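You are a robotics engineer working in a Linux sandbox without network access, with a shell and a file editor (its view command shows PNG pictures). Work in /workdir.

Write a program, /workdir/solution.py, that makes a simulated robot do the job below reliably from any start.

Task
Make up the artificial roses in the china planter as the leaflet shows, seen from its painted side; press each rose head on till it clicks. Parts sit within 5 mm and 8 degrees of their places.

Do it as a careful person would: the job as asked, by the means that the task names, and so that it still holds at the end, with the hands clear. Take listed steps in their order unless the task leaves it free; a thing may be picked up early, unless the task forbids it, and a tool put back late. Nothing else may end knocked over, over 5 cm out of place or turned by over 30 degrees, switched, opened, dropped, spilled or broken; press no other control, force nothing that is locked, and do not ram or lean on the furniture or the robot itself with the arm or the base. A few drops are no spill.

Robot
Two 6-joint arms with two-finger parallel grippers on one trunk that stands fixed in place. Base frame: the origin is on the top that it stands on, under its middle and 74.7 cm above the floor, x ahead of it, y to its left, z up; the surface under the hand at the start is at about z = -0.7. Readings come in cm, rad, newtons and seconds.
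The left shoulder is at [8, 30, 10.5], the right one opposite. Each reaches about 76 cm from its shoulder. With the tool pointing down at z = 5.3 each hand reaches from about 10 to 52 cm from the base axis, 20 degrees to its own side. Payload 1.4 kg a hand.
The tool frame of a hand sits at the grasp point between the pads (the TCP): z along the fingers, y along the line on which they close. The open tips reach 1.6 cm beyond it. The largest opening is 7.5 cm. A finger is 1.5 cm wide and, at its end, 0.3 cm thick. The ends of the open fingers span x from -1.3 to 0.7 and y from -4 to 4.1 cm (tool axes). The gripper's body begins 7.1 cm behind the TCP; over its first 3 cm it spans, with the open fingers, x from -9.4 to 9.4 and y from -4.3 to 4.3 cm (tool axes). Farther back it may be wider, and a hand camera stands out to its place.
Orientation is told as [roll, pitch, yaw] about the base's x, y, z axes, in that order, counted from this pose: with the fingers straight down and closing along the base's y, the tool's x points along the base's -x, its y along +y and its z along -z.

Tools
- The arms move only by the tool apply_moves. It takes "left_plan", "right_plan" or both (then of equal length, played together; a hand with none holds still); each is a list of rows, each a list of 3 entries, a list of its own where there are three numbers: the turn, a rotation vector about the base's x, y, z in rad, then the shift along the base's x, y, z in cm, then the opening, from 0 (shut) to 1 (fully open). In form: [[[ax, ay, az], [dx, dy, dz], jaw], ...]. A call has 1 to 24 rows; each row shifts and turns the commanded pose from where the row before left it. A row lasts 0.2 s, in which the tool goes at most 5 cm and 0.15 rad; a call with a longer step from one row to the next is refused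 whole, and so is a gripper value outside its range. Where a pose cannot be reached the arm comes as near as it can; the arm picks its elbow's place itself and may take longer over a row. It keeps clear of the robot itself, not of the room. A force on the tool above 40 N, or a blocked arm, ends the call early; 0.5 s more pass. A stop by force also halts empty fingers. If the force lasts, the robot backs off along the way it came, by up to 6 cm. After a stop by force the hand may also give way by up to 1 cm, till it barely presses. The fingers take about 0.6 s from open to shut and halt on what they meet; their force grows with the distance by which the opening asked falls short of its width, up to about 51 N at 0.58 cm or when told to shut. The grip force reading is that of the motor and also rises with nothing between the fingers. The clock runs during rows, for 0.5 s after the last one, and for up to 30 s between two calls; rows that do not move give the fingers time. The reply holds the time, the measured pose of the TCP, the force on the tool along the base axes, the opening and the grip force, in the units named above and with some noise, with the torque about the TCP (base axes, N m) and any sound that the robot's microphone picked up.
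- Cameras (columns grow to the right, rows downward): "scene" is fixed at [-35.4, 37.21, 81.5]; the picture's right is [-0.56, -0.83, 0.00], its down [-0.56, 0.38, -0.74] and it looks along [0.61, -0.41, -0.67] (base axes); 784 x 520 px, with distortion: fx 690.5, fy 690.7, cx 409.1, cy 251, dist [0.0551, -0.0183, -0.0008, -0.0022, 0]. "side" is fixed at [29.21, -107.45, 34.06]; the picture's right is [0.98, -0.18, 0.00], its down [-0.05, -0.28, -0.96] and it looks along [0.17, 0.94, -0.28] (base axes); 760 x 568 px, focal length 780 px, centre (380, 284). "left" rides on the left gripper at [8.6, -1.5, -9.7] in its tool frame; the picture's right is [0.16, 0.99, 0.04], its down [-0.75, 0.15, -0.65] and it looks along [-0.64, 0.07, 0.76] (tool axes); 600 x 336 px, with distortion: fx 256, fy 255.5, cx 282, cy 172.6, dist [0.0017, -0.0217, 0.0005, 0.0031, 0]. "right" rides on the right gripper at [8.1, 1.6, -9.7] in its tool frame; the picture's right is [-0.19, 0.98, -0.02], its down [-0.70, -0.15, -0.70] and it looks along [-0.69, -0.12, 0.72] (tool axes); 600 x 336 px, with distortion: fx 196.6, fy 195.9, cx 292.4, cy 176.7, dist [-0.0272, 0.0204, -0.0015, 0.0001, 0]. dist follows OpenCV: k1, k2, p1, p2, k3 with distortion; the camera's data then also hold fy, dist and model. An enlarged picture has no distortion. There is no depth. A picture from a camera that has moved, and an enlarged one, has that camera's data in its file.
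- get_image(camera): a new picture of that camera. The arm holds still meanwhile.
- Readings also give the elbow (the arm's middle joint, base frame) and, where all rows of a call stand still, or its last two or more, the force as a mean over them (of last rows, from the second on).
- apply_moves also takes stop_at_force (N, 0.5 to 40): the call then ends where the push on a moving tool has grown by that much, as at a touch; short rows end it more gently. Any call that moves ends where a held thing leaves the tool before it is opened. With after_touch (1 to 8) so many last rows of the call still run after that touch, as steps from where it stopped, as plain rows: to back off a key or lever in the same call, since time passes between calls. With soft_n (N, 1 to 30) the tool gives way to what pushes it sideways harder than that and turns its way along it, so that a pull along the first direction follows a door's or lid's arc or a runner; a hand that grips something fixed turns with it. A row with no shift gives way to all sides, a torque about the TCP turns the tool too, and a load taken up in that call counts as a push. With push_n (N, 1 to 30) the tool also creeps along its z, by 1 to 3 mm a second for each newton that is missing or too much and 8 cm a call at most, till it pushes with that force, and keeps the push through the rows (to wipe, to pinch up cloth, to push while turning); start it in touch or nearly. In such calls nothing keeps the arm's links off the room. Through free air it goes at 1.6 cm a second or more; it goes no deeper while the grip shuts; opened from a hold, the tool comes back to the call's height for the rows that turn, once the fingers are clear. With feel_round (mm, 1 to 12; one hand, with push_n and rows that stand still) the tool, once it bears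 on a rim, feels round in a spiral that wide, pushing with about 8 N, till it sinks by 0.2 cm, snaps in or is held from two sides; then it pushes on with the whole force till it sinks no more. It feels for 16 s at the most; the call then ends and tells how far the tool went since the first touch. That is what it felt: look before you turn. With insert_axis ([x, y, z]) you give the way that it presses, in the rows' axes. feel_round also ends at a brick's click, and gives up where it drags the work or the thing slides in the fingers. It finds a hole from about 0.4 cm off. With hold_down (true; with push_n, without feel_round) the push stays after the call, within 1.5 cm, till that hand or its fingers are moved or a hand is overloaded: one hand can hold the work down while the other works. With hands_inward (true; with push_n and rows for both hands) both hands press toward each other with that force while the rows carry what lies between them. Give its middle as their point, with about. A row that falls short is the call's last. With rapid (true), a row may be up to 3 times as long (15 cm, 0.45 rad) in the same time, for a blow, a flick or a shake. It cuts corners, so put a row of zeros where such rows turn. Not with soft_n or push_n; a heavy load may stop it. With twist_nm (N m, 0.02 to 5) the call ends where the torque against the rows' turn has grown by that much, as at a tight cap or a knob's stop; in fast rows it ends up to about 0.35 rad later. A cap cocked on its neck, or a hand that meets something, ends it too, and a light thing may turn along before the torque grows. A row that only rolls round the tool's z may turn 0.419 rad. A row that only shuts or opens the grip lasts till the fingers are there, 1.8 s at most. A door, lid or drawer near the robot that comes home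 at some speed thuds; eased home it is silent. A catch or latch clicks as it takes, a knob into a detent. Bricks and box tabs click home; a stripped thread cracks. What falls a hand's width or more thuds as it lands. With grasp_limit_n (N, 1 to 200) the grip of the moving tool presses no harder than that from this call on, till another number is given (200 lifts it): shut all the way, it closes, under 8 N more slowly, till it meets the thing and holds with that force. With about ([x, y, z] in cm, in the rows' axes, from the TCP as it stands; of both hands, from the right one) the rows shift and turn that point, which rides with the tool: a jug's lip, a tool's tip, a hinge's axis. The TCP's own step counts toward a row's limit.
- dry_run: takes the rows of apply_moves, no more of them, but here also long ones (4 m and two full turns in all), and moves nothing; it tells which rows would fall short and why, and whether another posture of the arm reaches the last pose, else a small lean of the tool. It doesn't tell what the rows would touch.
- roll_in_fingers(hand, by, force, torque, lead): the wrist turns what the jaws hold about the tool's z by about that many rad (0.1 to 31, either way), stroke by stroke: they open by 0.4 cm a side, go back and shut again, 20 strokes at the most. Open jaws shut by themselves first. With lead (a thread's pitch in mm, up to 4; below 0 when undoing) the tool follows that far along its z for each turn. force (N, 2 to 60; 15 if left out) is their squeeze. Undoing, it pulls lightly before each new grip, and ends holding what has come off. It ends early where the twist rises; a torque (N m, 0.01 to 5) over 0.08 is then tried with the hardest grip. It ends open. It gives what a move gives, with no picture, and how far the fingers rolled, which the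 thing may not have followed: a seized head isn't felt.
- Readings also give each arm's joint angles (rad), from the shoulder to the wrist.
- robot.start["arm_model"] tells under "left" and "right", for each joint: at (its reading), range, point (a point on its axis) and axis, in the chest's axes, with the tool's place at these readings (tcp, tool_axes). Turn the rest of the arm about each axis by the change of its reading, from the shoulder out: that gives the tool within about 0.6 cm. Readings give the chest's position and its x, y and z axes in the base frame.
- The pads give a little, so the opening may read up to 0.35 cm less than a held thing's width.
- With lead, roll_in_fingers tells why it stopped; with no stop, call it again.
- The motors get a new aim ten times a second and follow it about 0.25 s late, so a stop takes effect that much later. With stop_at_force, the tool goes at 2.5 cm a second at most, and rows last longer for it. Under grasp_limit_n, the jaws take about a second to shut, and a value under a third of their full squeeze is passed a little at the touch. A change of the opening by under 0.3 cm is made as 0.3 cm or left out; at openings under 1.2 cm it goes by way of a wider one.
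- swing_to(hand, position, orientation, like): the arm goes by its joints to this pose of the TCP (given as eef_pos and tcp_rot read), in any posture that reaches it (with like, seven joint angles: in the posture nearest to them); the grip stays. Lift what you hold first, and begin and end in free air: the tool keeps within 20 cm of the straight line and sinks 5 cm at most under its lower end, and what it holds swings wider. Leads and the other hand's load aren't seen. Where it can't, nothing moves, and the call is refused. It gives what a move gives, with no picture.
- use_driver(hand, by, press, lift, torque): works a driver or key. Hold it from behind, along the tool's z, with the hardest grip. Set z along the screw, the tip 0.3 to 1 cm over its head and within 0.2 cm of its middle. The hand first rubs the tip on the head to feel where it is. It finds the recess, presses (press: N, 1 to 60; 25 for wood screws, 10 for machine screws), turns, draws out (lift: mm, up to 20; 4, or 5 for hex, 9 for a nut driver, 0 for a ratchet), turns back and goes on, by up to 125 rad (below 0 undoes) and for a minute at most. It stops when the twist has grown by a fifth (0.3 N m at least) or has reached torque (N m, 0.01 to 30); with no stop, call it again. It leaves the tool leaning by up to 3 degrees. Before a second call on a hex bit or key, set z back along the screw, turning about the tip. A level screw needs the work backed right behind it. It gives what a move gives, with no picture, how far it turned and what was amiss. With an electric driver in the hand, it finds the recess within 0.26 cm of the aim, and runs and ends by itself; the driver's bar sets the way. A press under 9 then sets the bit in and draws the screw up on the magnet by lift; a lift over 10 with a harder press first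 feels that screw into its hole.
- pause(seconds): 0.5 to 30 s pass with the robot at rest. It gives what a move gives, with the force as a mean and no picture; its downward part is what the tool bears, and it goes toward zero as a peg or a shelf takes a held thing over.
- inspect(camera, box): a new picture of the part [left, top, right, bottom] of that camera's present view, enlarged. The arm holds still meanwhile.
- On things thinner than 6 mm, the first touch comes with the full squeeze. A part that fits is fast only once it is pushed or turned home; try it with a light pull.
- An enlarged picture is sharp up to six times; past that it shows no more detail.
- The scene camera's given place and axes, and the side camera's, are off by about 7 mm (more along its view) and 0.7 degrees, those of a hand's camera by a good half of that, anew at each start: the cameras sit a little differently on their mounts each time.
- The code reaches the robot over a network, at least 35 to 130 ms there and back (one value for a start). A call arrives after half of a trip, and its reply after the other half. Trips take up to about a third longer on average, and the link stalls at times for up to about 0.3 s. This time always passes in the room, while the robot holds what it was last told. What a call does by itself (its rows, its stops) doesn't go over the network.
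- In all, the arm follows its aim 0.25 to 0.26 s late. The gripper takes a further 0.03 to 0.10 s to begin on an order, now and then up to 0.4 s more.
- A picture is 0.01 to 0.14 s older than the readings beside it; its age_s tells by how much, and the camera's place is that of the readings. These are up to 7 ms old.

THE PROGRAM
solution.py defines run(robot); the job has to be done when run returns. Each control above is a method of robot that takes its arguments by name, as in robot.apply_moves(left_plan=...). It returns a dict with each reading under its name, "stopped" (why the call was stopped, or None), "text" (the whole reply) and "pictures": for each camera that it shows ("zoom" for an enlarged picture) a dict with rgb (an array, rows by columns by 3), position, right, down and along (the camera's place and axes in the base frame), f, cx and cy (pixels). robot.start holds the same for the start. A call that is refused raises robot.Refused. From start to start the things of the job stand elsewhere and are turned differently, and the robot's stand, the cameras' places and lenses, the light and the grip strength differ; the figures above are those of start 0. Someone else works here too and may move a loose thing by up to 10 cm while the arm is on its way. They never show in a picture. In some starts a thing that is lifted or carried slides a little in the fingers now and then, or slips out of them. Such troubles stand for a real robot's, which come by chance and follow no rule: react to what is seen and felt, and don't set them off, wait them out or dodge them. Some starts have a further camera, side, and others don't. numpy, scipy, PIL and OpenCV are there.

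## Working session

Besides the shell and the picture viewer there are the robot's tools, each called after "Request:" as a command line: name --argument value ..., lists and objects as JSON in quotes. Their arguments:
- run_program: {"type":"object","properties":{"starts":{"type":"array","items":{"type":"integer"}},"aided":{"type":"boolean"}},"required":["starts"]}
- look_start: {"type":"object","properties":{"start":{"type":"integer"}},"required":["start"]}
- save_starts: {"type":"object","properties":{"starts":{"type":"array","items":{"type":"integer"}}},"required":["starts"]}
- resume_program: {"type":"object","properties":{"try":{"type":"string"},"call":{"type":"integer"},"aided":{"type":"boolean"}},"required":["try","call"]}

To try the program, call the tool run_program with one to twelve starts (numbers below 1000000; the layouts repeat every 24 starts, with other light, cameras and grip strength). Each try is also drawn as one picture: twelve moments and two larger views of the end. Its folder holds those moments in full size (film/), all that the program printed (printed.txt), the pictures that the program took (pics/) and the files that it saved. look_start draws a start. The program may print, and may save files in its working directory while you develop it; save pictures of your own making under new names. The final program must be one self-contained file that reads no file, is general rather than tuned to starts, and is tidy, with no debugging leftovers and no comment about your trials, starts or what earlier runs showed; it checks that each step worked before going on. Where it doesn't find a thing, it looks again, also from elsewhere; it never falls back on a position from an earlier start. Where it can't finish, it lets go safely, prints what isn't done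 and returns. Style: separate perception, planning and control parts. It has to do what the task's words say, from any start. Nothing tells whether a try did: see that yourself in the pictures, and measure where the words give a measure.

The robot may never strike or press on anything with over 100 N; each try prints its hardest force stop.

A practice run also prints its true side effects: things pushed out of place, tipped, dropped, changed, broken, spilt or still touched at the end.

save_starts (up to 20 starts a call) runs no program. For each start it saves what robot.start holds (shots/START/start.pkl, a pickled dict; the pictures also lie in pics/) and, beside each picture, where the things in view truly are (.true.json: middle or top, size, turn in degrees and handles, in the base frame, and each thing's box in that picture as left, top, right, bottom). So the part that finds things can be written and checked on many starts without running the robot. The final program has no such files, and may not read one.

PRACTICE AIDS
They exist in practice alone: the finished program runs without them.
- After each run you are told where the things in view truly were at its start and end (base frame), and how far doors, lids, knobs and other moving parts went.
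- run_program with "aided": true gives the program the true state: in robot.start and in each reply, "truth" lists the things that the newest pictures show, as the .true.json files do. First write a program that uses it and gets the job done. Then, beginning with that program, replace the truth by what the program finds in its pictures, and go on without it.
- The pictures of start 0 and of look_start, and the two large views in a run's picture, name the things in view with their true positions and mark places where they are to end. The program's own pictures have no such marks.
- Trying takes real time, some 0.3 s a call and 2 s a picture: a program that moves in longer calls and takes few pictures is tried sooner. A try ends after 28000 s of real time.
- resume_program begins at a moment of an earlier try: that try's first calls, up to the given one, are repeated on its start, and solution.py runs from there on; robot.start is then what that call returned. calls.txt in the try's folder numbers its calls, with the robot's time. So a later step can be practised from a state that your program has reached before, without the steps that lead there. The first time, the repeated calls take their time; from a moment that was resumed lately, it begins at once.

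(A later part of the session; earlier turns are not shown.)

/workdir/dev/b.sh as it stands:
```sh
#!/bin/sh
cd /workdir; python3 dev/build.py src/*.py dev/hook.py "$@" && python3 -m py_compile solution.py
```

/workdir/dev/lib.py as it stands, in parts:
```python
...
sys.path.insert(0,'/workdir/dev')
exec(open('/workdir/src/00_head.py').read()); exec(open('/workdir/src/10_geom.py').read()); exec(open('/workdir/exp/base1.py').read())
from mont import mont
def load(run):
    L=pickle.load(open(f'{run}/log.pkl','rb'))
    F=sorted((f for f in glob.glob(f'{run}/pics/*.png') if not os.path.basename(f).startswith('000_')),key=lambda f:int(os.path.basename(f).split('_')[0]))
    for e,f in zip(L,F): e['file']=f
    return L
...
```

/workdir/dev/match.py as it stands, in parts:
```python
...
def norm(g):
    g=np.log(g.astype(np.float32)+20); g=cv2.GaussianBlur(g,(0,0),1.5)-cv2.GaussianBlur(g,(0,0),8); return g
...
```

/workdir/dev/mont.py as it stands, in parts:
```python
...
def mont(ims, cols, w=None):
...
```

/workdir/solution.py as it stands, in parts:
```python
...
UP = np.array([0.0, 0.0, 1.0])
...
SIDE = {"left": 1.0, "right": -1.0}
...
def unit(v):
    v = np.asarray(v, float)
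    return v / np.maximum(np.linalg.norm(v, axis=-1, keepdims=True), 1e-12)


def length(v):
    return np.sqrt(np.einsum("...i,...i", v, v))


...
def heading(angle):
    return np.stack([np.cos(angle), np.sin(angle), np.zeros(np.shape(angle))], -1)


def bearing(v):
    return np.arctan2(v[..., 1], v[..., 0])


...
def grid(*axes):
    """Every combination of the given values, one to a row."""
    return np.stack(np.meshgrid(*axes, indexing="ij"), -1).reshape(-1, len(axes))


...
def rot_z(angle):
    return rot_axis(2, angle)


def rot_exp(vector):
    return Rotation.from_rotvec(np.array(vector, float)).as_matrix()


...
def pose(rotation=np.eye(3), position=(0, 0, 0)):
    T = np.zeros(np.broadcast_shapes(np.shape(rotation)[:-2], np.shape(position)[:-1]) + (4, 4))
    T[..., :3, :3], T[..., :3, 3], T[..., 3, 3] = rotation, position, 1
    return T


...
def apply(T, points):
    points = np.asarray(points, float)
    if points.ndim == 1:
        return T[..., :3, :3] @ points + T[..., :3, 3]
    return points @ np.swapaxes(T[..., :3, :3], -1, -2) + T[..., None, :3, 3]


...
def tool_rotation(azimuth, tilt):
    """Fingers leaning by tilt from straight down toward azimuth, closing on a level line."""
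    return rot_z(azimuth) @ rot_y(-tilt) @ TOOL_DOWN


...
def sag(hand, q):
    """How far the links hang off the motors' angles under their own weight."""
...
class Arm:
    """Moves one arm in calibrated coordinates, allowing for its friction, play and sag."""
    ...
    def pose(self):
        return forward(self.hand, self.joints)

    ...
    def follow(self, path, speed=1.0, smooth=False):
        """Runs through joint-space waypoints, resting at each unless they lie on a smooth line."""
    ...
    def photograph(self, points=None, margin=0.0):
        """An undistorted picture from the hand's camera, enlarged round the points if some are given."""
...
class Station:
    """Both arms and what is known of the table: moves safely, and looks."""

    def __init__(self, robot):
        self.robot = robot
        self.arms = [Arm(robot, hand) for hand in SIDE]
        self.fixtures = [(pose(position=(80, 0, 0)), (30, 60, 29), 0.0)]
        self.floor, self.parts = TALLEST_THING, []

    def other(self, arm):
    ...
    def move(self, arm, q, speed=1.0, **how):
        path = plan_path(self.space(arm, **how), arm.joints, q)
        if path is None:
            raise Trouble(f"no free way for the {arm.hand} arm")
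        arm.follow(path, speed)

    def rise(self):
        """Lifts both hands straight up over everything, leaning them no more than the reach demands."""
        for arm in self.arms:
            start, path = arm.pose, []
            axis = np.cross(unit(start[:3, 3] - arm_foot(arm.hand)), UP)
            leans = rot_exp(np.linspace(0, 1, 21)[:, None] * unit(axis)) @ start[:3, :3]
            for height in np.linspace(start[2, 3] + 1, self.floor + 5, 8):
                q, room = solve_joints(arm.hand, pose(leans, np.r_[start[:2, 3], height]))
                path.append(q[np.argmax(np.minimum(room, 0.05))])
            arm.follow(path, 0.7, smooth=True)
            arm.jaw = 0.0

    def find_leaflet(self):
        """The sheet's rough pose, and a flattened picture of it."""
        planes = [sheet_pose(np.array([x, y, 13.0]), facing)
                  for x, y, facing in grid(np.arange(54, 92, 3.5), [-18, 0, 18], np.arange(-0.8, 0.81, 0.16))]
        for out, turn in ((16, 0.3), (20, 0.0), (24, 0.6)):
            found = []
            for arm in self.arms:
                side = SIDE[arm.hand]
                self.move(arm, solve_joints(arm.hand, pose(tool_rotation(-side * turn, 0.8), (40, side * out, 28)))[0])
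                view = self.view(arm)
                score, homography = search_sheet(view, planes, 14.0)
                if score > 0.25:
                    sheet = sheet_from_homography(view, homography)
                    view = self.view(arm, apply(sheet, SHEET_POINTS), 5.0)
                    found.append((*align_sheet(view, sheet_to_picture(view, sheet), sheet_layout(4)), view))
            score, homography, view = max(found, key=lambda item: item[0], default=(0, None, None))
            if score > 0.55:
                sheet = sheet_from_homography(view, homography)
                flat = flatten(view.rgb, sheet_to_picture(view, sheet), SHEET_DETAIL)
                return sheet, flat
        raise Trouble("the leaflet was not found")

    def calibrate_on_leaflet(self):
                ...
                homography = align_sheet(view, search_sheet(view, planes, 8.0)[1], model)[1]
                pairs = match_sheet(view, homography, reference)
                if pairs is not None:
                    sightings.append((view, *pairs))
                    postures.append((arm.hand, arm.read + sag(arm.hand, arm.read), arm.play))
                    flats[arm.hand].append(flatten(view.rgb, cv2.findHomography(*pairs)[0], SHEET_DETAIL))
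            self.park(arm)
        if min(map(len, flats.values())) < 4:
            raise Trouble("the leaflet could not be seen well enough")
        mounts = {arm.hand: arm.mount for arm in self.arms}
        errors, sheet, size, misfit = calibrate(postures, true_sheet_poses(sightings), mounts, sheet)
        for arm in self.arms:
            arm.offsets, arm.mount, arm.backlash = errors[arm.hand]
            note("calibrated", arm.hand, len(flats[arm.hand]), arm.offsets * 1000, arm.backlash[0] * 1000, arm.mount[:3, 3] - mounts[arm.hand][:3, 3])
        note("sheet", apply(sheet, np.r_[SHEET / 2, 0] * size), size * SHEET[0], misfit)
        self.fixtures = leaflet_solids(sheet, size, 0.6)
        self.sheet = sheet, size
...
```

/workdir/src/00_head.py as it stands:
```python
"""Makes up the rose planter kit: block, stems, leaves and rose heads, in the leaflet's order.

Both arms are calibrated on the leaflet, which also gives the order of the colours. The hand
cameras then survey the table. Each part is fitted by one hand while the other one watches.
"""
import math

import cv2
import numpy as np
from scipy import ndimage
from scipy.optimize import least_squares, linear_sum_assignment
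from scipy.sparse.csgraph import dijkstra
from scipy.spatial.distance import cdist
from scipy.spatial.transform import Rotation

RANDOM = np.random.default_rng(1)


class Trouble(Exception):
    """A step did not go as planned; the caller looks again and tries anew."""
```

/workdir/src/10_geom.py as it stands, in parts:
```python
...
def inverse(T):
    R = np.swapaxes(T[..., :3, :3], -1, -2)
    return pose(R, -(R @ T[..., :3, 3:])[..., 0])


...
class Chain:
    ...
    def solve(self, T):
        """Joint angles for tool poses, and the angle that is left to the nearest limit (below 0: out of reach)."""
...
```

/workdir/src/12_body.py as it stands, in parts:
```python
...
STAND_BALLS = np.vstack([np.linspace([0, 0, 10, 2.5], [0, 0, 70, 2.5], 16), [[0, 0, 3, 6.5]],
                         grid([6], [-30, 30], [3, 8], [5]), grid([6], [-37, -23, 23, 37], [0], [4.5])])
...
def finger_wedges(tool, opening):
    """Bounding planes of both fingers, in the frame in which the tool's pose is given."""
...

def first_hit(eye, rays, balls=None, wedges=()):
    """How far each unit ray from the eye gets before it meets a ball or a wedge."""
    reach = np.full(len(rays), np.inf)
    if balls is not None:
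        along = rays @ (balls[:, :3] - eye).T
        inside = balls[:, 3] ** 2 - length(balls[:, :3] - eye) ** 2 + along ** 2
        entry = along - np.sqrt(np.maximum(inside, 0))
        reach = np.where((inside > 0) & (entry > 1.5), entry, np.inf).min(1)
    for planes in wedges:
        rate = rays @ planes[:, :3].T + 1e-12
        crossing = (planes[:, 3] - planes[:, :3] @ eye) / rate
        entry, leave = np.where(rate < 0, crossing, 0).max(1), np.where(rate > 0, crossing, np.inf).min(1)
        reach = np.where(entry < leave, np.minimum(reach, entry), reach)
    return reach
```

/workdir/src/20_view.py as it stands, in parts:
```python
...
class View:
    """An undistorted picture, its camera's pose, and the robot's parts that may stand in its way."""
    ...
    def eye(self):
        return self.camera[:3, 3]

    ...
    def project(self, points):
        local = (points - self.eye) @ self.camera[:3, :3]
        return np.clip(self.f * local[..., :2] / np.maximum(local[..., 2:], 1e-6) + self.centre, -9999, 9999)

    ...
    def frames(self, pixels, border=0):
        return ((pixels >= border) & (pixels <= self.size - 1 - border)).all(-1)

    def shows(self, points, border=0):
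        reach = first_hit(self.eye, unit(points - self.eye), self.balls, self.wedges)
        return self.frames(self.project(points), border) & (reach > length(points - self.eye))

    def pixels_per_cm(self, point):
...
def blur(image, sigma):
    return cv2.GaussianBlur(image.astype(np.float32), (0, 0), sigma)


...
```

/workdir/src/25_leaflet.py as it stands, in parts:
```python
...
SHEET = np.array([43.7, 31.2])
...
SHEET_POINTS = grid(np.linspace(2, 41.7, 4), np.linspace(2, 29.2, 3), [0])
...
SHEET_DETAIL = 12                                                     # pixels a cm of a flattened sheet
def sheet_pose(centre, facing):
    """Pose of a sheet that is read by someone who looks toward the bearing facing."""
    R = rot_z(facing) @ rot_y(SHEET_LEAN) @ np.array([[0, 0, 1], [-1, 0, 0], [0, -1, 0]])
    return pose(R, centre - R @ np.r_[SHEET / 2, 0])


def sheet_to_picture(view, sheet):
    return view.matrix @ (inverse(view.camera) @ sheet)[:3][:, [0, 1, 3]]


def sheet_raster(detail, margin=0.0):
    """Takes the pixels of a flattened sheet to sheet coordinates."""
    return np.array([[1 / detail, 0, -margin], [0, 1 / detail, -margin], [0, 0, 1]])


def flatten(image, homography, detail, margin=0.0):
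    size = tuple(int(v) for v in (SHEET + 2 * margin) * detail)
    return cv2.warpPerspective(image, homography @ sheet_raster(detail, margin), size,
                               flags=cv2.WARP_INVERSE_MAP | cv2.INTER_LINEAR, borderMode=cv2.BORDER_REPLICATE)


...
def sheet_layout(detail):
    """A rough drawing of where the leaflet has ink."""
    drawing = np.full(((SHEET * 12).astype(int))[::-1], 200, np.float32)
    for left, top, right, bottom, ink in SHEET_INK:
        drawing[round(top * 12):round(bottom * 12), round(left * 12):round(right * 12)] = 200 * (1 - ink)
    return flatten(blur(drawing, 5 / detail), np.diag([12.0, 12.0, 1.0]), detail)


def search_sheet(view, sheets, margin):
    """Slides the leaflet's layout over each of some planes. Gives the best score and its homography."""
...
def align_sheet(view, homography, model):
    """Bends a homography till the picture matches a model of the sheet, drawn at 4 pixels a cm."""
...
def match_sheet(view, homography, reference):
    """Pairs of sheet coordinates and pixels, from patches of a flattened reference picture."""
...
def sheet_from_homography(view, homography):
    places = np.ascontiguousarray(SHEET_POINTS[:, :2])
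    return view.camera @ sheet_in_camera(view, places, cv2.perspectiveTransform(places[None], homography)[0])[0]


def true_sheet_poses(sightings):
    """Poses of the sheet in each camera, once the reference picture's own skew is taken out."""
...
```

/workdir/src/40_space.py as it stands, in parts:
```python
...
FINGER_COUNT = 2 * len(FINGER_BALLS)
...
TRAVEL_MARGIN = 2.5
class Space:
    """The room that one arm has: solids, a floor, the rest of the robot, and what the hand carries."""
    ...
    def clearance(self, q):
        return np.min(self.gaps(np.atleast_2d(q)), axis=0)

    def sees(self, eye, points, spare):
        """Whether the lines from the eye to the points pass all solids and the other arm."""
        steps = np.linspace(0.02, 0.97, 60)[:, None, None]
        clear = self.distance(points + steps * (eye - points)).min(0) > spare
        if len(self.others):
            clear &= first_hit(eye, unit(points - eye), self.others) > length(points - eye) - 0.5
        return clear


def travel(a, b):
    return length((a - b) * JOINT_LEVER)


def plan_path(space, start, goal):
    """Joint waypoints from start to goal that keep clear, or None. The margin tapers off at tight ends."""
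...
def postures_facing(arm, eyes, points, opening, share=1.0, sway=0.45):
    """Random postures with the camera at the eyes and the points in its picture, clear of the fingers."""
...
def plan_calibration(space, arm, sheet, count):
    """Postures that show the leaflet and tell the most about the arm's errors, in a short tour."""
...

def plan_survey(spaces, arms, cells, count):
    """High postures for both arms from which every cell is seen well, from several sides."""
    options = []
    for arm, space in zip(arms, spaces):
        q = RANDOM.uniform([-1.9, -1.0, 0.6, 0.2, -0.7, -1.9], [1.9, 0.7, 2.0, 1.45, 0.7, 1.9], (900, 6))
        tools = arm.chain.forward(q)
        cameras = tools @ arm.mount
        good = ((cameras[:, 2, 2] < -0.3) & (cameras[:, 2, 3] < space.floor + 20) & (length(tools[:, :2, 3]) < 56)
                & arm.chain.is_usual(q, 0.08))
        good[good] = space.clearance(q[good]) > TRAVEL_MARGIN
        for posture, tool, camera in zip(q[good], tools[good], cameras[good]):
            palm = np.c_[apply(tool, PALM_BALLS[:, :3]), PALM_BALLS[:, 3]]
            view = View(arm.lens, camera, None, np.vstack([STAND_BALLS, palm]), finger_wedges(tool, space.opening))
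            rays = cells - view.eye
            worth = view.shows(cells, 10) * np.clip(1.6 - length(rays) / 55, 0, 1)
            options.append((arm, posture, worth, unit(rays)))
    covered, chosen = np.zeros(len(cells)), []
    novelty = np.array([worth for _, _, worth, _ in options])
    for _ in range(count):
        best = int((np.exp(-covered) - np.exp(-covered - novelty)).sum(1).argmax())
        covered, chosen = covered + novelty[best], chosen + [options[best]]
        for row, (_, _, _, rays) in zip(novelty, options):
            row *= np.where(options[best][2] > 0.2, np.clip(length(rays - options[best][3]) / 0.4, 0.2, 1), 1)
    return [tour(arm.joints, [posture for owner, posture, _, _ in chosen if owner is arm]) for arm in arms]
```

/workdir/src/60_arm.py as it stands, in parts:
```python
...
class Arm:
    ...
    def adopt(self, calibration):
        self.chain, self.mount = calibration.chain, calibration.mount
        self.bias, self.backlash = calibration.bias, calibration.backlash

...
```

View /tmp/m.png

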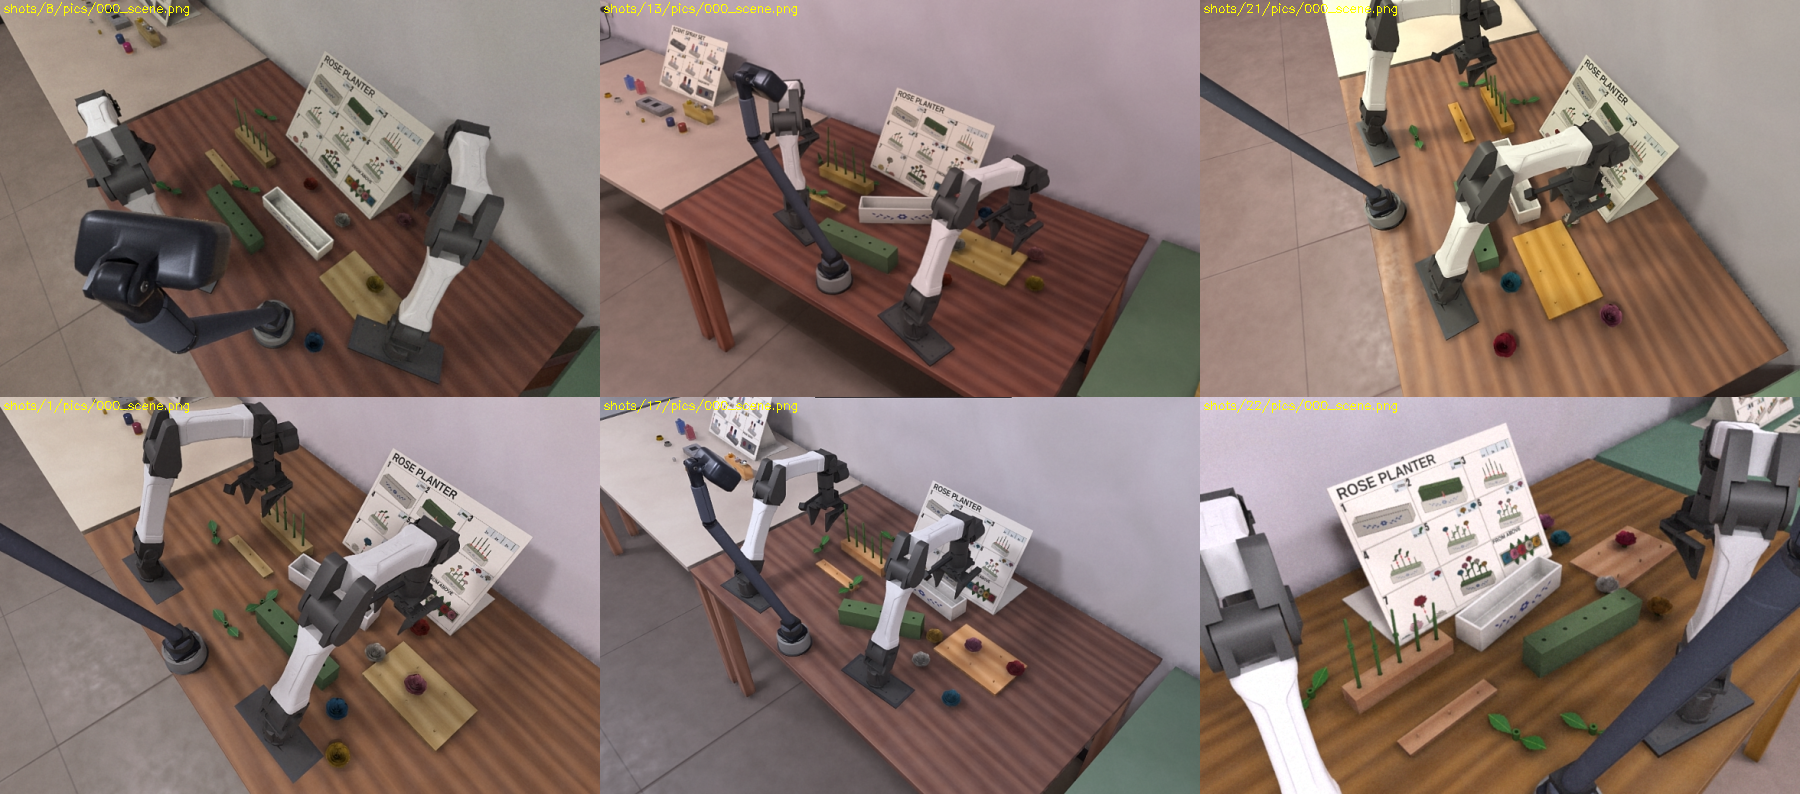

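```bash
cd /workdir && cat > src/15_kit.py <<'E'


# ---- The kit at its nominal size. A part's origin is the middle of its foot; x is its long way ----

PLANTER, PLANTER_WALL, PLANTER_FLOOR = np.array([26.5, 6.5, 5.7]), 0.55, 1.0
BLOCK, HOLE_RADIUS, HOLES = np.array([25.1, 5.1, 6.1]), 0.435, 4.95 * np.arange(-2, 3)
STEM_HEIGHT = {"short stem": 11.65, "medium stem": 15.0, "long stem": 18.4}
STEM_ROW = ("short stem", "medium stem", "long stem", "medium stem", "short stem")
STEM_RADIUS, TIP_RADIUS, COLLAR_DEPTH = 0.33, 0.25, 5.3
HUB_RADIUS, HUB_HEIGHT, BORE_RADIUS = 0.635, 1.6, 0.305
BLADE = np.array([[0.65, 0.08, 0.25], [1.5, 0.7, 0.55], [2.3, 1.25, 0.85], [3.0, 1.42, 1.1], [3.8, 1.25, 1.35],
                  [4.7, 0.7, 1.65], [5.55, 0.03, 1.85]])
CALYX_RADIUS, CALYX_HEIGHT, SOCKET_DEPTH = 0.6, 1.1, 1.0
PETALS = ((0.7, 1.1), (2.2, 1.8), (1.75, 2.7), (0.8, 3.45))
ROSE_COLOURS = ("red", "pink", "yellow", "blue", "white")
RACK_HEIGHT, RACK_FLOOR = 3.8, 0.6


def ring(radius, z, count, x=0.0):
    return radius * heading(np.linspace(0, 2 * math.pi, count + 1)) + [x, 0, z]


def revolved(*profile):
    return np.vstack([ring(radius, z, 10) for radius, z in profile])


def rectangle(size, z):
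    return np.array([[1, 1, 0], [-1, 1, 0], [-1, -1, 0], [1, -1, 0], [1, 1, 0]]) * size / 2 + [0, 0, z]


def box_lines(size):
    foot, top = rectangle(size, 0), rectangle(size, size[2])
    return [foot, top, *np.stack([foot, top], 1)[:4]]


class Shape:
    """What a kind of part looks like, and the room that it takes.

    pieces are convex bodies (colour, corners), lines its sharp edges, rods (radius, from z, to z) its
    cylinders, whose outline depends on the view, and bulk (z, half sizes, radius) a rounded box round it.
    """

    def __init__(self, pieces, lines, rods, bulk, spacing):
        self.bulk, self.spacing, self.wedges, self.clouds = bulk, spacing, [], {}
        self.corners = np.vstack([corners for _, corners in pieces])
        for colour, corners in pieces:
            hull = ConvexHull(corners)
            self.wedges.append(np.unique(hull.equations.round(5), axis=0) * [1, 1, 1, -1])
            faces = corners[hull.simplices]
            areas = np.cumsum(length(np.cross(faces[:, 1] - faces[:, 0], faces[:, 2] - faces[:, 0])))
            faces = faces[np.searchsorted(areas, np.linspace(0, areas[-1], int(np.clip(2 * areas[-1], 20, 90))))]
            cloud = np.einsum("ij,ijk->ik", RANDOM.dirichlet(np.ones(3), len(faces)), faces)
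            self.clouds[colour] = np.vstack([self.clouds.get(colour, np.zeros((0, 3))), cloud])
        points, tangents = [], []
        for line in lines:
            for a, b in zip(line, line[1:]):
                count = max(1, round(length(b - a) / spacing))
                points.extend(a + (b - a) * (np.arange(count)[:, None] + 0.5) / count)
                tangents.extend([unit(b - a)] * count)
        self.points, self.tangents = np.array(points), np.array(tangents)
        self.rods = np.array([(radius, z) for radius, low, high in rods
                              for z in np.linspace(low, high, 4 + int((high - low) / spacing))]).reshape(-1, 2)

    def edges(self, eye):
        """Points on the edges that an eye may see, and the edges' directions."""
        facing = unit(eye * [1, 1, 0]) * np.minimum(self.rods[:, :1] / max(length(eye[:2]), 1e-6), 1)
        beside = np.cross(UP, unit(eye * [1, 1, 0])) * np.sqrt(1 - length(facing) ** 2 + 1e-9)[:, None]
        flanks = [self.rods[:, :1] * (facing + side * beside) + self.rods[:, 1:] * UP for side in (1, -1)]
        return np.vstack([self.points, *flanks]), np.vstack([self.tangents, np.tile(UP, (2 * len(self.rods), 1))])


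def planter_shape():
    outer, inner = rectangle(PLANTER - 0.1, 0), rectangle(PLANTER - 2 * PLANTER_WALL, 0)
    walls = [np.vstack([outer[k:k + 2], inner[k:k + 2]]) for k in range(4)]
    pieces = [("china", np.vstack([base, base + UP * height]))
              for base, height in zip(walls + [outer], [PLANTER[2] - 0.1] * 4 + [PLANTER_FLOOR])]
    return Shape(pieces, box_lines(PLANTER - [0.1, 0.1, 0.05]), [], (PLANTER[2] / 2, PLANTER / 2, 0.0), 0.9)


def block_shape():
    lines = box_lines(BLOCK) + [ring(HOLE_RADIUS, BLOCK[2], 16, x) for x in HOLES]
    return Shape([("green", np.vstack(lines[:2]))], lines, [], (BLOCK[2] / 2, BLOCK / 2, 0.0), 0.9)


def stem_shape(height):
    neck = height - (COLLAR_DEPTH if height > 13 else 2.5)
    pieces = [("green", revolved((STEM_RADIUS, 0.1), (STEM_RADIUS, neck - 0.4))),
              ("green", revolved((TIP_RADIUS, neck - 0.4), (TIP_RADIUS, height - 0.1)))]
    lines = [ring(0.21, 0, 10), ring(0.18, height, 10)]
    if height > 13:
        pieces.append(("green", revolved((STEM_RADIUS, neck - 0.55), (0.53, neck - 0.2), (0.53, neck))))
        lines.append(ring(0.53, neck, 12))
    rods = [(STEM_RADIUS, 0.3, neck - 0.7), (TIP_RADIUS, neck + 0.2, height - 0.2)]
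    return Shape(pieces, lines, rods, (height / 2, (0, 0, height / 2 - 0.4), 0.4), 0.25)


def leaf_shape():
    blade = np.vstack([BLADE, BLADE[::-1] * [1, -1, 1]])
    blades = [blade, blade * [-1, -1, 1]]
    pieces = [("green", revolved((HUB_RADIUS, 0), (HUB_RADIUS, HUB_HEIGHT)))]
    pieces += [("green", np.vstack([outline, outline - 0.06 * UP])) for outline in blades]
    lines = [ring(HUB_RADIUS, 0, 16), ring(HUB_RADIUS, HUB_HEIGHT, 16), ring(BORE_RADIUS, HUB_HEIGHT, 14), *blades]
    return Shape(pieces, lines, [(HUB_RADIUS, 0.1, 0.8), (HUB_RADIUS, 0.9, 1.5)], (1.0, (4.5, 0.45, 0), 1.0), 0.6)


def rose_shape(colour):
    pieces = [("green", revolved((CALYX_RADIUS, 0), (CALYX_RADIUS, CALYX_HEIGHT))), (colour, revolved(*PETALS))]
    return Shape(pieces, [ring(CALYX_RADIUS, 0, 20)], [(CALYX_RADIUS, 0.08, 0.8)], (1.75, (0.45, 0.45, 0), 1.75), 0.2)


SHAPES = {"planter": planter_shape(), "block": block_shape(), "leaf": leaf_shape(),
          **{name: stem_shape(height) for name, height in STEM_HEIGHT.items()},
          **{colour + " rose": rose_shape(colour) for colour in ROSE_COLOURS}}
KIT = ("planter", "block", *STEM_ROW, "leaf", "leaf", "leaf", *[colour + " rose" for colour in ROSE_COLOURS])


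class Part:
    """One thing of the kit, and where it is believed to be."""

    def __init__(self, name, place, scale=1.0):
        self.name, self.kind, self.shape = name, name.split()[-1], SHAPES[name]
        self.pose, self.scale = place, scale

    def at(self, points):
        return apply(self.pose, self.scale * np.asarray(points, float))

    @property
    def axis(self):
        return self.pose[:3, 2]

    @property
    def foot(self):
        return self.pose[:3, 3]

    @property
    def middle(self):
        return self.at(UP * self.shape.bulk[0])

    @property
    def top(self):
        return self.at(UP * 2 * self.shape.bulk[0])

    def extent(self):
        """A few points that span the part."""
        z, half, radius = self.shape.bulk
        return self.at(np.unique(grid(*[(-1, 1)] * 3) * (np.array(half) + 0.4 * radius * (radius > 1)), axis=0) + UP * z)

    def solid(self):
        _, half, radius = self.shape.bulk
        return pose(self.pose[:3, :3], self.middle), self.scale * np.array(half), self.scale * radius

    def balls(self):
        """Balls that cover the part, in its own frame."""
        z, half, radius = self.shape.bulk
        inset = min(min(half), 1.0)
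        centres = grid(*[np.linspace(inset - h, h - inset, 1 + int(1.5 * (h - inset) + 0.4)) for h in half])
        return self.scale * np.c_[centres + UP * z, np.full(len(centres), radius + inset)]

    def wedges(self):
        normals = [planes[:, :3] @ self.pose[:3, :3].T for planes in self.shape.wedges]
        return [np.c_[n, self.scale * planes[:, 3] + n @ self.foot] for n, planes in zip(normals, self.shape.wedges)]
E
python3 - <<'E'
def sub(f,a,b,n=1):
    s=open(f).read(); assert a in s,(f,a); open(f,'w').write(s.replace(a,b) if n==0 else s.replace(a,b,n))
sub('src/00_head.py','from scipy.spatial.distance','from scipy.spatial import ConvexHull\nfrom scipy.spatial.distance')
sub('src/12_body.py','def first_hit','''def solid_wedge(solid):
    place, half, _ = solid
    normals = np.vstack([place[:3, :3].T, -place[:3, :3].T])
    return np.c_[normals, np.tile(half, 2) + normals @ place[:3, 3]]


def first_hit''')
sub('src/12_body.py','if balls is not None:','if balls is not None and len(balls):')
sub('src/20_view.py','''    def shows(self, points, border=0):
        reach = first_hit(self.eye, unit(points - self.eye), self.balls, self.wedges)
        return self.frames(self.project(points), border) & (reach > length(points - self.eye))
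''','''    def shows(self, points, border=0, wedges=()):
        shown = self.frames(self.project(points), border)
        rays = points[shown] - self.eye
        shown[shown] = first_hit(self.eye, unit(rays), self.balls, [*self.wedges, *wedges]) > length(rays) - 0.12
        return shown
''')
open('src/25_leaflet.py','a').write('''

def leaflet_solid(sheet, size, margin):
    """The leaflet with its stand."""
    half = SHEET / 2 * size
    return sheet @ pose(position=(*half, 9)), (*half, 9), margin


def wall_solid(sheet, parts):
    """What lies behind the leaflet and behind every part is no room for the arms."""
    back = unit(sheet[:3, 2] * [1, 1, 0])
    depth = max([sheet[:3, 3] @ back + 6] + [(part.extent() @ back).max() + 5 for part in parts])
    return pose(rot_z(bearing(back)), back * (depth + 20)), (20, 200, 200), 0.0
''')
f='src/40_space.py'; s=open(f).read()
i=s.index('    def sees('); j=s.index('def travel')
s=s[:i].rstrip()+'\n\n\n'+s[j:]
s=s.replace('def plan_survey(spaces, arms, cells, count):','def plan_survey(spaces, arms, cells, wedges, count):').replace('view.shows(cells, 10) * np.clip(1.6 - length(rays) / 55, 0, 1)','view.shows(cells, 10, wedges) * np.clip(1.7 - length(rays) / 55, 0, 1) * -unit(rays)[:, 2]')
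s=s.replace('(cameras[:, 2, 3] < space.floor + 20) & (length(tools[:, :2, 3]) < 56)','(cameras[:, 2, 3] < space.floor + 26) & (np.abs(tools[:, :2, 3]) < 58).all(1)')
s+='''

def plan_watch(space, arm, points, wedges, beside, elevation):
    """A posture from which the arm's camera sees the points, from another side than the eyes beside do.

    elevation is the range of angles at which it may look down. Gives the posture's merit too.
    """
    middle, count = points.mean(0), 9000
    up, away = RANDOM.uniform(*elevation, count), RANDOM.uniform(11 + length(points - middle).max(), 60, count)
    rays = heading(RANDOM.uniform(-math.pi, math.pi, count)) * np.cos(up)[:, None] + np.sin(up)[:, None] * UP
    eyes, merit = middle + rays * away[:, None], -np.maximum(away - 22, 0) / 50
    if len(beside):
        apart = np.min([np.abs(np.sin(bearing(rays) - bearing(eye - middle))) for eye in beside], axis=0)
        merit += 1.5 * np.minimum(apart, 0.95)
    kept, q = postures_facing(arm, eyes, points, space.opening)
    merit = merit[kept] - travel(q, arm.joints) / 300
    order = np.argsort(-merit)[:500]
    order = order[space.clearance(q[order]) > TRAVEL_MARGIN] if len(order) else order
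    best = -np.inf, None
    blockers = np.vstack([space.others[:-FINGER_COUNT], STAND_BALLS])
    for k in order[:80]:
        if merit[k] <= best[0]:
            break
        lines = points - eyes[kept[k]]
        hidden = (first_hit(eyes[kept[k]], unit(lines), blockers, wedges) < length(lines) - 0.3).mean()
        if hidden < 0.7 and merit[k] - 2 * hidden > best[0]:
            best = merit[k] - 2 * hidden, q[k]
    return best
'''
open(f,'w').write(s)
E
cat > src/65_station.py <<'E'


TALLEST_THING = 20.5
WORK_AREA = np.array([[-8.0, -76.0], [80.0, 74.0]])


class Station:
    """Both arms and what is known of the table: moves safely, and looks."""

    def __init__(self, robot):
        self.robot = robot
        self.arms = [Arm(robot, hand) for hand in SIDE]
        self.fixtures = {"leaflet": (pose(position=(80, 0, 0)), (30, 60, 29), 0.0)}
        self.floor, self.parts = TALLEST_THING, []

    def other(self, arm):
        return self.arms[self.arms[0] is arm]

    def space(self, arm, opening=None, without=(), load=None, others=None):
        solids = [*self.fixtures.values(), *(part.solid() for part in self.parts if part not in without)]
        others = self.other(arm).balls() if others is None else others
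        return Space(arm, solids, self.floor, others, arm.width if opening is None else opening, load)

    def wedges(self, without=()):
        """What blocks the sight: the fingers, the fixtures and the parts."""
        return ([wedge for arm in self.arms for wedge in finger_wedges(arm.pose, arm.width)]
                + [solid_wedge(solid) for name, solid in self.fixtures.items() if name != "wall"]
                + [wedge for part in self.parts if part not in without for wedge in part.wedges()])

    def view(self, arm, points=None, margin=0.0):
        balls = np.vstack([STAND_BALLS] + [each.balls()[:-FINGER_COUNT] for each in self.arms])
        return View(arm.photograph(points, margin), arm.pose @ arm.mount, arm.hand, balls, self.wedges(self.parts))

    def move(self, arm, q, speed=1.0, **how):
        path = plan_path(self.space(arm, **how), arm.joints, q)
        if path is None:
            raise Trouble(f"no free way for the {arm.hand} arm")
        arm.follow(path, speed)

    def visit(self, arm, postures):
        """Goes to each of the postures that it can get to."""
        for q in postures:
            try:
                self.move(arm, q)
            except Trouble as trouble:
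                note("skipped", trouble)
                continue
            yield q

    def park(self, arm):
        arm.jaw = 0.0
        self.move(arm, np.array([0.25 * SIDE[arm.hand], -0.55, 1.45, 1.35, 0, 0]))

    def rise(self):
        """Lifts both hands straight up over everything, leaning them no more than the reach demands."""
        for arm in self.arms:
            start, path = arm.pose, []
            axis = np.cross(unit(start[:3, 3] - arm.chain.foot), UP)
            leans = rot_exp(np.linspace(0, 1, 21)[:, None] * unit(axis)) @ start[:3, :3]
            for height in np.linspace(start[2, 3] + 1, TALLEST_THING + 5, 8):
                q, room = arm.chain.solve(pose(leans, np.r_[start[:2, 3], height]))
                path.append(q[np.argmax(np.minimum(room, 0.05))])
            arm.follow(path, 0.7, smooth=True)
            arm.jaw = 0.0

    def overview(self, cells, count):
        """Pictures of some cells of the table from high up, in tiles."""
        for arm in self.arms:
            self.park(arm)
        spaces, views = [self.space(arm, 0.0) for arm in self.arms], []
        for space in spaces:
            space.floor = TALLEST_THING
        wedges = self.wedges()[8:]
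        for arm, postures in zip(self.arms, plan_survey(spaces, self.arms, cells, wedges, count)):
            for _ in self.visit(arm, postures):
                lens = View(arm.lens, arm.pose @ arm.mount, None, arm.balls())
                shown = cells[lens.shows(cells, 0, wedges)]
                tiles = (lens.project(shown) > lens.size / 2) @ [1, 2]
                views += [self.view(arm, shown[tiles == tile], 3.0) for tile in range(4) if (tiles == tile).sum() > 3]
            self.park(arm)
        return views

    def look_at(self, points, margin, elevation, beside=(), without=(), arms=None):
        """Takes the arm that is better placed for it to where it sees the points. Gives its view."""
        wedges = self.wedges(without)
        plans = [(*plan_watch(self.space(arm, 0.0), arm, points, wedges, beside, elevation), arm)
                 for arm in arms or self.arms]
        for _, q, arm in sorted(plans, key=lambda plan: -plan[0]):
            arm.jaw = 0.0
            for _ in self.visit(arm, [] if q is None else [q]):
                return self.view(arm, points, margin)
        return None


class LeafletReader:
    """Finds the leaflet, and calibrates both arms on views of it."""

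    def __init__(self, station):
        self.station, self.size = station, 1.0
        self.sightings, self.postures, self.flats = [], [], {hand: [] for hand in SIDE}
        self.sheet, self.reference = self.find()
        self.model = flatten(blur(self.reference, 1.3), np.linalg.inv(sheet_raster(SHEET_DETAIL)), 4)
        station.fixtures.update(leaflet=leaflet_solid(self.sheet, 1.0, 5.0), wall=wall_solid(self.sheet, []))

    def find(self):
        """The sheet's rough pose, and a flattened picture of it."""
        planes = [sheet_pose(np.array([x, y, 13.0]), facing)
                  for x, y, facing in grid(np.arange(54, 92, 3.5), [-18, 0, 18], np.arange(-0.8, 0.81, 0.16))]
        for out, turn in ((16, 0.3), (20, 0.0), (24, 0.6)):
            found = []
            for arm in self.station.arms:
                side = SIDE[arm.hand]
                self.station.move(arm, arm.chain.solve(pose(tool_rotation(-side * turn, 0.8), (40, side * out, 28)))[0])
                view = self.station.view(arm)
                score, homography = search_sheet(view, planes, 14.0)
                if score > 0.25:
                    sheet = sheet_from_homography(view, homography)
                    view = self.station.view(arm, apply(sheet, SHEET_POINTS), 5.0)
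                    found.append((*align_sheet(view, sheet_to_picture(view, sheet), sheet_layout(4)), view))
            score, homography, view = max(found, key=lambda item: item[0], default=(0, None, None))
            if score > 0.55:
                sheet = sheet_from_homography(view, homography)
                return sheet, flatten(view.rgb, sheet_to_picture(view, sheet), SHEET_DETAIL).mean(2)
        raise Trouble("the leaflet was not found")

    def sight(self, arm):
        sheet = self.sheet @ np.diag([self.size, self.size, 1, 1])
        view = self.station.view(arm, apply(sheet, SHEET_POINTS), 3.0)
        _, homography = search_sheet(view, [sheet @ pose(position=(0, 0, depth)) for depth in (-6, -3, 0, 3, 6)], 8.0)
        if homography is None:
            return
        pairs = match_sheet(view, align_sheet(view, homography, self.model)[1], self.reference)
        if pairs is not None:
            self.sightings.append((view, *pairs))
            self.postures.append((arm.hand, arm.read + sag(arm.read), arm.play))
            self.flats[arm.hand].append(flatten(view.rgb, cv2.findHomography(*pairs)[0], SHEET_DETAIL))

    def calibrate(self, count):
        """Takes about count more views with each hand, and fits the arms to all views so far."""
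        station = self.station
        for arm in station.arms:
            wanted = len(self.flats[arm.hand]) + count
            for _ in range(3):
                missing = wanted - len(self.flats[arm.hand])
                if missing >= 2:
                    for _ in station.visit(arm, plan_calibration(station.space(arm), arm, self.sheet, missing)):
                        self.sight(arm)
            station.park(arm)
        if min(map(len, self.flats.values())) < 4:
            raise Trouble("the leaflet could not be seen well enough")
        mounts = {arm.hand: arm.given_mount for arm in station.arms}
        fitted, self.sheet, self.size = calibrate(self.postures, true_sheet_poses(self.sightings), mounts, self.sheet)
        for arm in station.arms:
            arm.adopt(fitted[arm.hand])
        station.fixtures.update(leaflet=leaflet_solid(self.sheet, self.size, 0.8),
                                wall=wall_solid(self.sheet, station.parts))
E
cat > dev/hook.py <<'E'


import pickle, time
np.set_printoptions(precision=2, suppress=True, linewidth=220)
_T0 = time.time(); TRUTH = []
def note(*a):
    print(f"[{time.time()-_T0:.0f}|{time.process_time():.0f}|{Spy.calls}]", *[round(float(v), 2) if isinstance(v, (float, np.floating)) else v for v in a], file=open("notes.txt", "a"))
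def pack(v):
    d = {k: x for k, x in v.__dict__.items() if k != "maps"}; d["rgb"] = cv2.imencode(".png", d["rgb"])[1]; return d
class Spy:
    calls = 0
    def __init__(s, r): s.r = r; s.start = r.start; s.Refused = r.Refused; s.eat(r.start)
    def eat(s, reply):
        for t in reply.pop("truth", None) or []:
            t["call"] = Spy.calls
            TRUTH[:] = [u for u in TRUTH if not (u["name"] == t["name"] and (np.linalg.norm(np.subtract(u["centre"], t["centre"])) < 2 or not any(k in t["name"] for k in ("short", "medium", "pair"))))] + [t]
    def __getattr__(s, name):
        def call(**k):
            Spy.calls += 1; reply = getattr(s.r, name)(**k); s.eat(reply); return reply
        return call
def true_part(t):
    n = t["name"].replace("china ", "").replace("stem block", "block").replace("flower ", "").replace(" pair", "").replace(" head", "")
    if n not in SHAPES: return None
    sh = SHAPES[n]; ext = np.ptp(sh.corners, axis=0)
    sc = t["size"][2] / (2 * sh.bulk[0]) if "stem" in n else max(t["size"][:2]) / {"planter": 26.5, "block": 25.1, "leaf": 11.1}.get(n, 4.7)
    R = rot_z(np.radians(t["yaw"] + 90 * (n == "leaf")))
    p = Part(n, pose(R, np.array(t["centre"]) - UP * t["size"][2] / 2), sc); p.t = t; return p
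E
cat > exp/s3.py <<'E'
def run(robot):
    st=Station(Spy(robot)); st.rise(); L=LeafletReader(st); L.calibrate(7); note('cal')
    cells = grid(*[np.arange(low + 4, high, 5.0) for low, high in WORK_AREA.T], [2.0])
    cells=cells[(np.min([length((cells-a.chain.foot)[:,:2]) for a in st.arms],0)<72)]
    views=st.overview(cells,14); note('surveyed',len(views))
    st.parts=[p for p in map(true_part,TRUTH) if p]; note(len(st.parts))
    st.floor=min(p.foot[2] for p in st.parts if p.kind in('planter','block'))
    F=np.array([p.foot for p in st.parts if p.kind=='stem']); d=np.linalg.svd(F-F.mean(0))[2][0]
    st.fixtures['rack']=(pose(rot_z(bearing(d)),np.r_[F.mean(0)[:2],st.floor+1.9]),(11,2,1.9),.5)
    st.fixtures['wall']=wall_solid(L.sheet,st.parts)
    L.calibrate(4); C=[]
    for p in st.parts:
        V=[]
        for el in {'stem':((.1,.7),)*2,'rose':((.6,1.3),(.1,.45),(.1,.7))}.get(p.kind,((.6,1.2),(.3,.9))):
            v=st.look_at(p.extent(),3.,el,[v.eye for v in V],[p])
            if v: V.append(v)
        note(p.name,[(v.hand,round(length(v.eye-p.middle))) for v in V]); C.append((p.t,[pack(v) for v in V]))
    for a in st.arms: st.park(a)
    pickle.dump(dict(views=[pack(v) for v in views],close=C,T=TRUTH,fixtures=st.fixtures,flats={h:np.median(f,0).astype(np.uint8) for h,f in L.flats.items()},sheet=(L.sheet,L.size),arms={a.hand:(a.chain.foot,a.chain.offsets,a.mount,{k:v for k,v in a.lens.items()}) for a in st.arms}),open('log.pkl','wb'))
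E
cat > dev/L.py <<'E'
import sys,pickle,json,glob,os,time
sys.path.insert(0,'/workdir/dev'); os.chdir('/workdir')
from mont import mont
for _f in sorted(glob.glob('/workdir/src/*.py'))+['dev/hook.py']: exec(compile(open(_f).read(),_f,'exec'))
def note(*a): print(*[round(float(v),2) if isinstance(v,(float,np.floating)) else v for v in a])
def unpack(d):
    v=View.__new__(View); v.maps={}; v.__dict__.update(d); v.rgb=cv2.imdecode(d['rgb'],1); return v
def loadlog(run):
    D=pickle.load(open(f'runs/{run}/log.pkl','rb')); D['views']=[unpack(d) for d in D['views']]
    D['close']=[(t,[unpack(d) for d in V]) for t,V in D.get('close',[])]; return D
def save(ims,cols,f='/tmp/m.png'): cv2.imwrite(f,mont([np.ascontiguousarray(i[...,::-1]) for i in ims],cols))
def truth(s):
    th={}
    for f in glob.glob(f'shots/{s}/pics/*.true.json'):
        for t in json.load(open(f))['things']: th[(t['name'],tuple(t['centre']))]=t
    return list(th.values())
E
cat > dev/ed.py <<'E'
import glob
def F(k): return glob.glob(f'/workdir/src/{k}*.py')[0] if k[0].isdigit() else k
def sub(f,a,b,n=1):
    f=F(f); s=open(f).read(); assert a in s,(f,a); open(f,'w').write(s.replace(a,b) if n==0 else s.replace(a,b,n))
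def between(f,a,b,new):
    f=F(f); s=open(f).read(); i=s.index(a); j=s.index(b,i+1) if b else len(s); open(f,'w').write(s[:i]+new+s[j:])
E
dev/b.sh exp/s3.py && grep -n "solve_joints\|arm_foot\|link_poses" solution.py
```

```text
(no output)
```

Request:
run_program --starts '[45,32]' --aided true

```text
start 45: the program ran to its end; ended at 315 s after 194 calls; force stops 0; side effects: none; picture: runs/026_start45/film.png
truly, at the start (base frame, cm): china planter middle [37.1, -8.6, 2.5], turned -99.0 degrees; stem block middle [20.7, -16.9, 2.7], turned -100.0 degrees; short flower stem middle [47.7, 26.5, 6.2], turned -97.0 degrees; medium flower stem middle [46.2, 13.5, 8.0], turned -97.0 degrees; leaf pair middle [46.0, 39.7, 0.4], turned -106.0 degrees; long flower stem middle [47.9, 30.9, 9.8], turned -97.0 degrees; leaf pair middle [58.2, 21.7, 0.4], turned 69.0 degrees; medium flower stem middle [47.2, 22.0, 8.0], turned -97.0 degrees; leaf pair middle [17.6, 23.6, 0.4], turned -5.0 degrees; short flower stem middle [46.7, 17.8, 6.2], turned -97.0 degrees; blue rose head middle [21.3, -36.5, 1.3], turned 91.0 degrees; pink rose head middle [38.5, -55.2, 1.3], turned -3.0 degrees; red rose head middle [13.1, -48.8, 1.3], turned -105.0 degrees; white rose head middle [44.9, -28.6, 1.2], turned -13.0 degrees; yellow rose head middle [47.6, -17.9, 1.3], turned 51.0 degrees; rose planter leaflet middle [64.2, -13.8, 12.3], turned -92.0 degrees
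truly, at the end (base frame, cm): china planter middle [37.1, -8.6, 2.5], turned -99.0 degrees; stem block middle [20.7, -16.9, 2.7], turned -100.0 degrees; short flower stem middle [47.7, 26.5, 6.2], turned -97.0 degrees; medium flower stem middle [46.2, 13.5, 8.0], turned -97.0 degrees; leaf pair middle [46.0, 39.7, 0.4], turned -106.0 degrees; long flower stem middle [47.9, 30.9, 9.8], turned -97.0 degrees; leaf pair middle [58.2, 21.7, 0.4], turned 69.0 degrees; medium flower stem middle [47.2, 22.0, 8.0], turned -97.0 degrees; leaf pair middle [17.6, 23.6, 0.4], turned -5.0 degrees; short flower stem middle [46.7, 17.8, 6.2], turned -97.0 degrees; blue rose head middle [21.3, -36.5, 1.3], turned 91.0 degrees; pink rose head middle [38.5, -55.2, 1.3], turned -3.0 degrees; red rose head middle [13.1, -48.8, 1.3], turned -105.0 degrees; white rose head middle [44.9, -28.6, 1.2], turned -13.0 degrees; yellow rose head middle [47.6, -17.9, 1.3], turned 51.0 degrees

start 32: the program ran to its end; ended at 279 s after 192 calls; force stops 0; side effects: none; picture: runs/026_start32/film.png
truly, at the start (base frame, cm): china planter middle [29.3, 5.0, 1.8], turned -118.0 degrees; stem block middle [23.8, 22.6, 2.0], turned 59.0 degrees; short flower stem middle [53.3, 29.7, 5.1], turned -121.0 degrees; medium flower stem middle [49.3, 23.1, 6.7], turned -121.0 degrees; leaf pair middle [36.6, 25.2, 0.0], turned 177.0 degrees; long flower stem middle [57.1, 36.5, 8.3], turned -121.0 degrees; leaf pair middle [69.6, 32.9, 0.0], turned 169.0 degrees; medium flower stem middle [55.4, 33.0, 6.7], turned -121.0 degrees; leaf pair middle [27.1, 48.2, 0.0], turned 177.0 degrees; short flower stem middle [51.3, 26.4, 5.1], turned -121.0 degrees; yellow rose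 head middle [18.7, -21.2, 1.7], turned 91.0 degrees; red rose head middle [44.6, 5.9, 0.7], turned -32.0 degrees; white rose head middle [35.2, -7.5, 0.7], turned 11.0 degrees; pink rose head middle [41.9, -24.5, 0.7], turned 113.0 degrees; blue rose head middle [-0.5, -10.9, 0.7], turned 116.0 degrees; rose planter leaflet middle [59.8, -2.0, 13.1], turned -123.0 degrees
truly, at the end (base frame, cm): china planter middle [29.3, 5.0, 1.8], turned -118.0 degrees; stem block middle [23.8, 22.6, 2.0], turned 59.0 degrees; short flower stem middle [53.3, 29.7, 5.1], turned -121.0 degrees; medium flower stem middle [49.3, 23.1, 6.7], turned -121.0 degrees; leaf pair middle [36.6, 25.2, 0.0], turned 177.0 degrees; long flower stem middle [57.1, 36.5, 8.3], turned -121.0 degrees; leaf pair middle [69.6, 32.9, 0.0], turned 169.0 degrees; medium flower stem middle [55.4, 33.0, 6.7], turned -121.0 degrees; leaf pair middle [27.1, 48.2, 0.0], turned 177.0 degrees; short flower stem middle [51.3, 26.4, 5.1], turned -121.0 degrees; yellow rose head middle [18.7, -21.2, 1.7], turned 91.0 degrees; red rose head middle [44.6, 5.9, 0.7], turned -32.0 degrees; white rose head middle [35.2, -7.5, 0.7], turned 11.0 degrees; pink rose head middle [41.9, -24.5, 0.7], turned 113.0 degrees; blue rose head middle [-0.5, -10.9, 0.7], turned 116.0 degrees
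```

```bash
cd /workdir && cat runs/026_start45/notes.txt | cut -c1-200; grep -v "\[(" runs/026_start32/notes.txt | cut -c1-200; cat >> dev/L.py <<'E'
def draw(v,parts,col=(255,0,255),im=None):
    im=v.rgb.copy() if im is None else im
    for p in parts:
        P=p.at(p.shape.edges(apply(inverse(p.pose),v.eye)/p.scale)[0]); P=P[v.shows(P,0,p.wedges())]
        for u in v.project(P): cv2.circle(im,tuple(int(k) for k in np.round(u*8)),7,col,-1,cv2.LINE_AA,3)
        if p.kind=='rose': cv2.polylines(im,[cv2.convexHull(v.project(p.at(revolved(*PETALS))).astype(np.int32))],True,col,1)
    return im
E
cat > /tmp/a.py <<'E'
exec(open('dev/L.py').read())
D=loadlog('026_start45')
save([cv2.resize(draw(v,[true_part(t)]),(320,179),interpolation=cv2.INTER_AREA) for t,V in D['close'] for v in V],6)
E
python3 /tmp/a.py
```

```text
[52|4|39] misfit [0.69 0.91 1.51] 14 [  9.92   4.95   5.08 -24.98  25.84   8.11] [ -8.54  11.21  -0.59 -15.38 -35.51   9.84]
[52|4|39] cal
[118|4|101] surveyed 40
[118|4|101] 15
[143|6|119] misfit [0.64 1.01 2.92] 22 [  8.08   5.16   9.98 -29.97  24.3    7.41] [ -7.96   9.3    6.31 -20.15 -35.55  10.71]
[147|6|123] planter [('right', 26), ('right', 27)]
[151|6|127] block [('right', 25), ('right', 26)]
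[157|7|131] short stem [('left', 22), ('left', 21)]
[163|7|135] medium stem [('left', 22), ('left', 21)]
[169|7|139] leaf [('left', 22), ('left', 21)]
[173|8|143] long stem [('left', 22), ('left', 21)]
[181|8|148] leaf [('left', 17), ('left', 23)]
[188|8|152] medium stem [('left', 24), ('left', 21)]
[193|8|156] leaf [('left', 22), ('left', 22)]
[198|9|160] short stem [('left', 23), ('left', 20)]
[207|9|167] blue rose [('right', 21), ('right', 22), ('right', 19)]
[216|9|174] pink rose [('right', 22), ('right', 16), ('right', 18)]
[223|10|180] red rose [('right', 22), ('right', 17), ('right', 21)]
[230|10|186] white rose [('right', 22), ('right', 20), ('right', 25)]
[237|10|192] yellow rose [('right', 20), ('right', 24), ('right', 19)]
[50|4|38] misfit [0.49 0.74 1.21] 14 [  0.49   8.67  -0.85 -71.88   8.12   6.7 ] [  3.     5.86   0.26 -29.88  28.38   9.15]
[50|4|38] cal
[107|4|100] surveyed 43
[107|4|100] 15
[135|6|119] misfit [0.66 4.44 8.4 ] 22 [ -0.03   7.9   -1.19 -70.71   8.57   6.62] [  4.93   5.51  -0.37 -29.45  31.44  10.34]
[213|10|185] skipped no free way for the left arm
```

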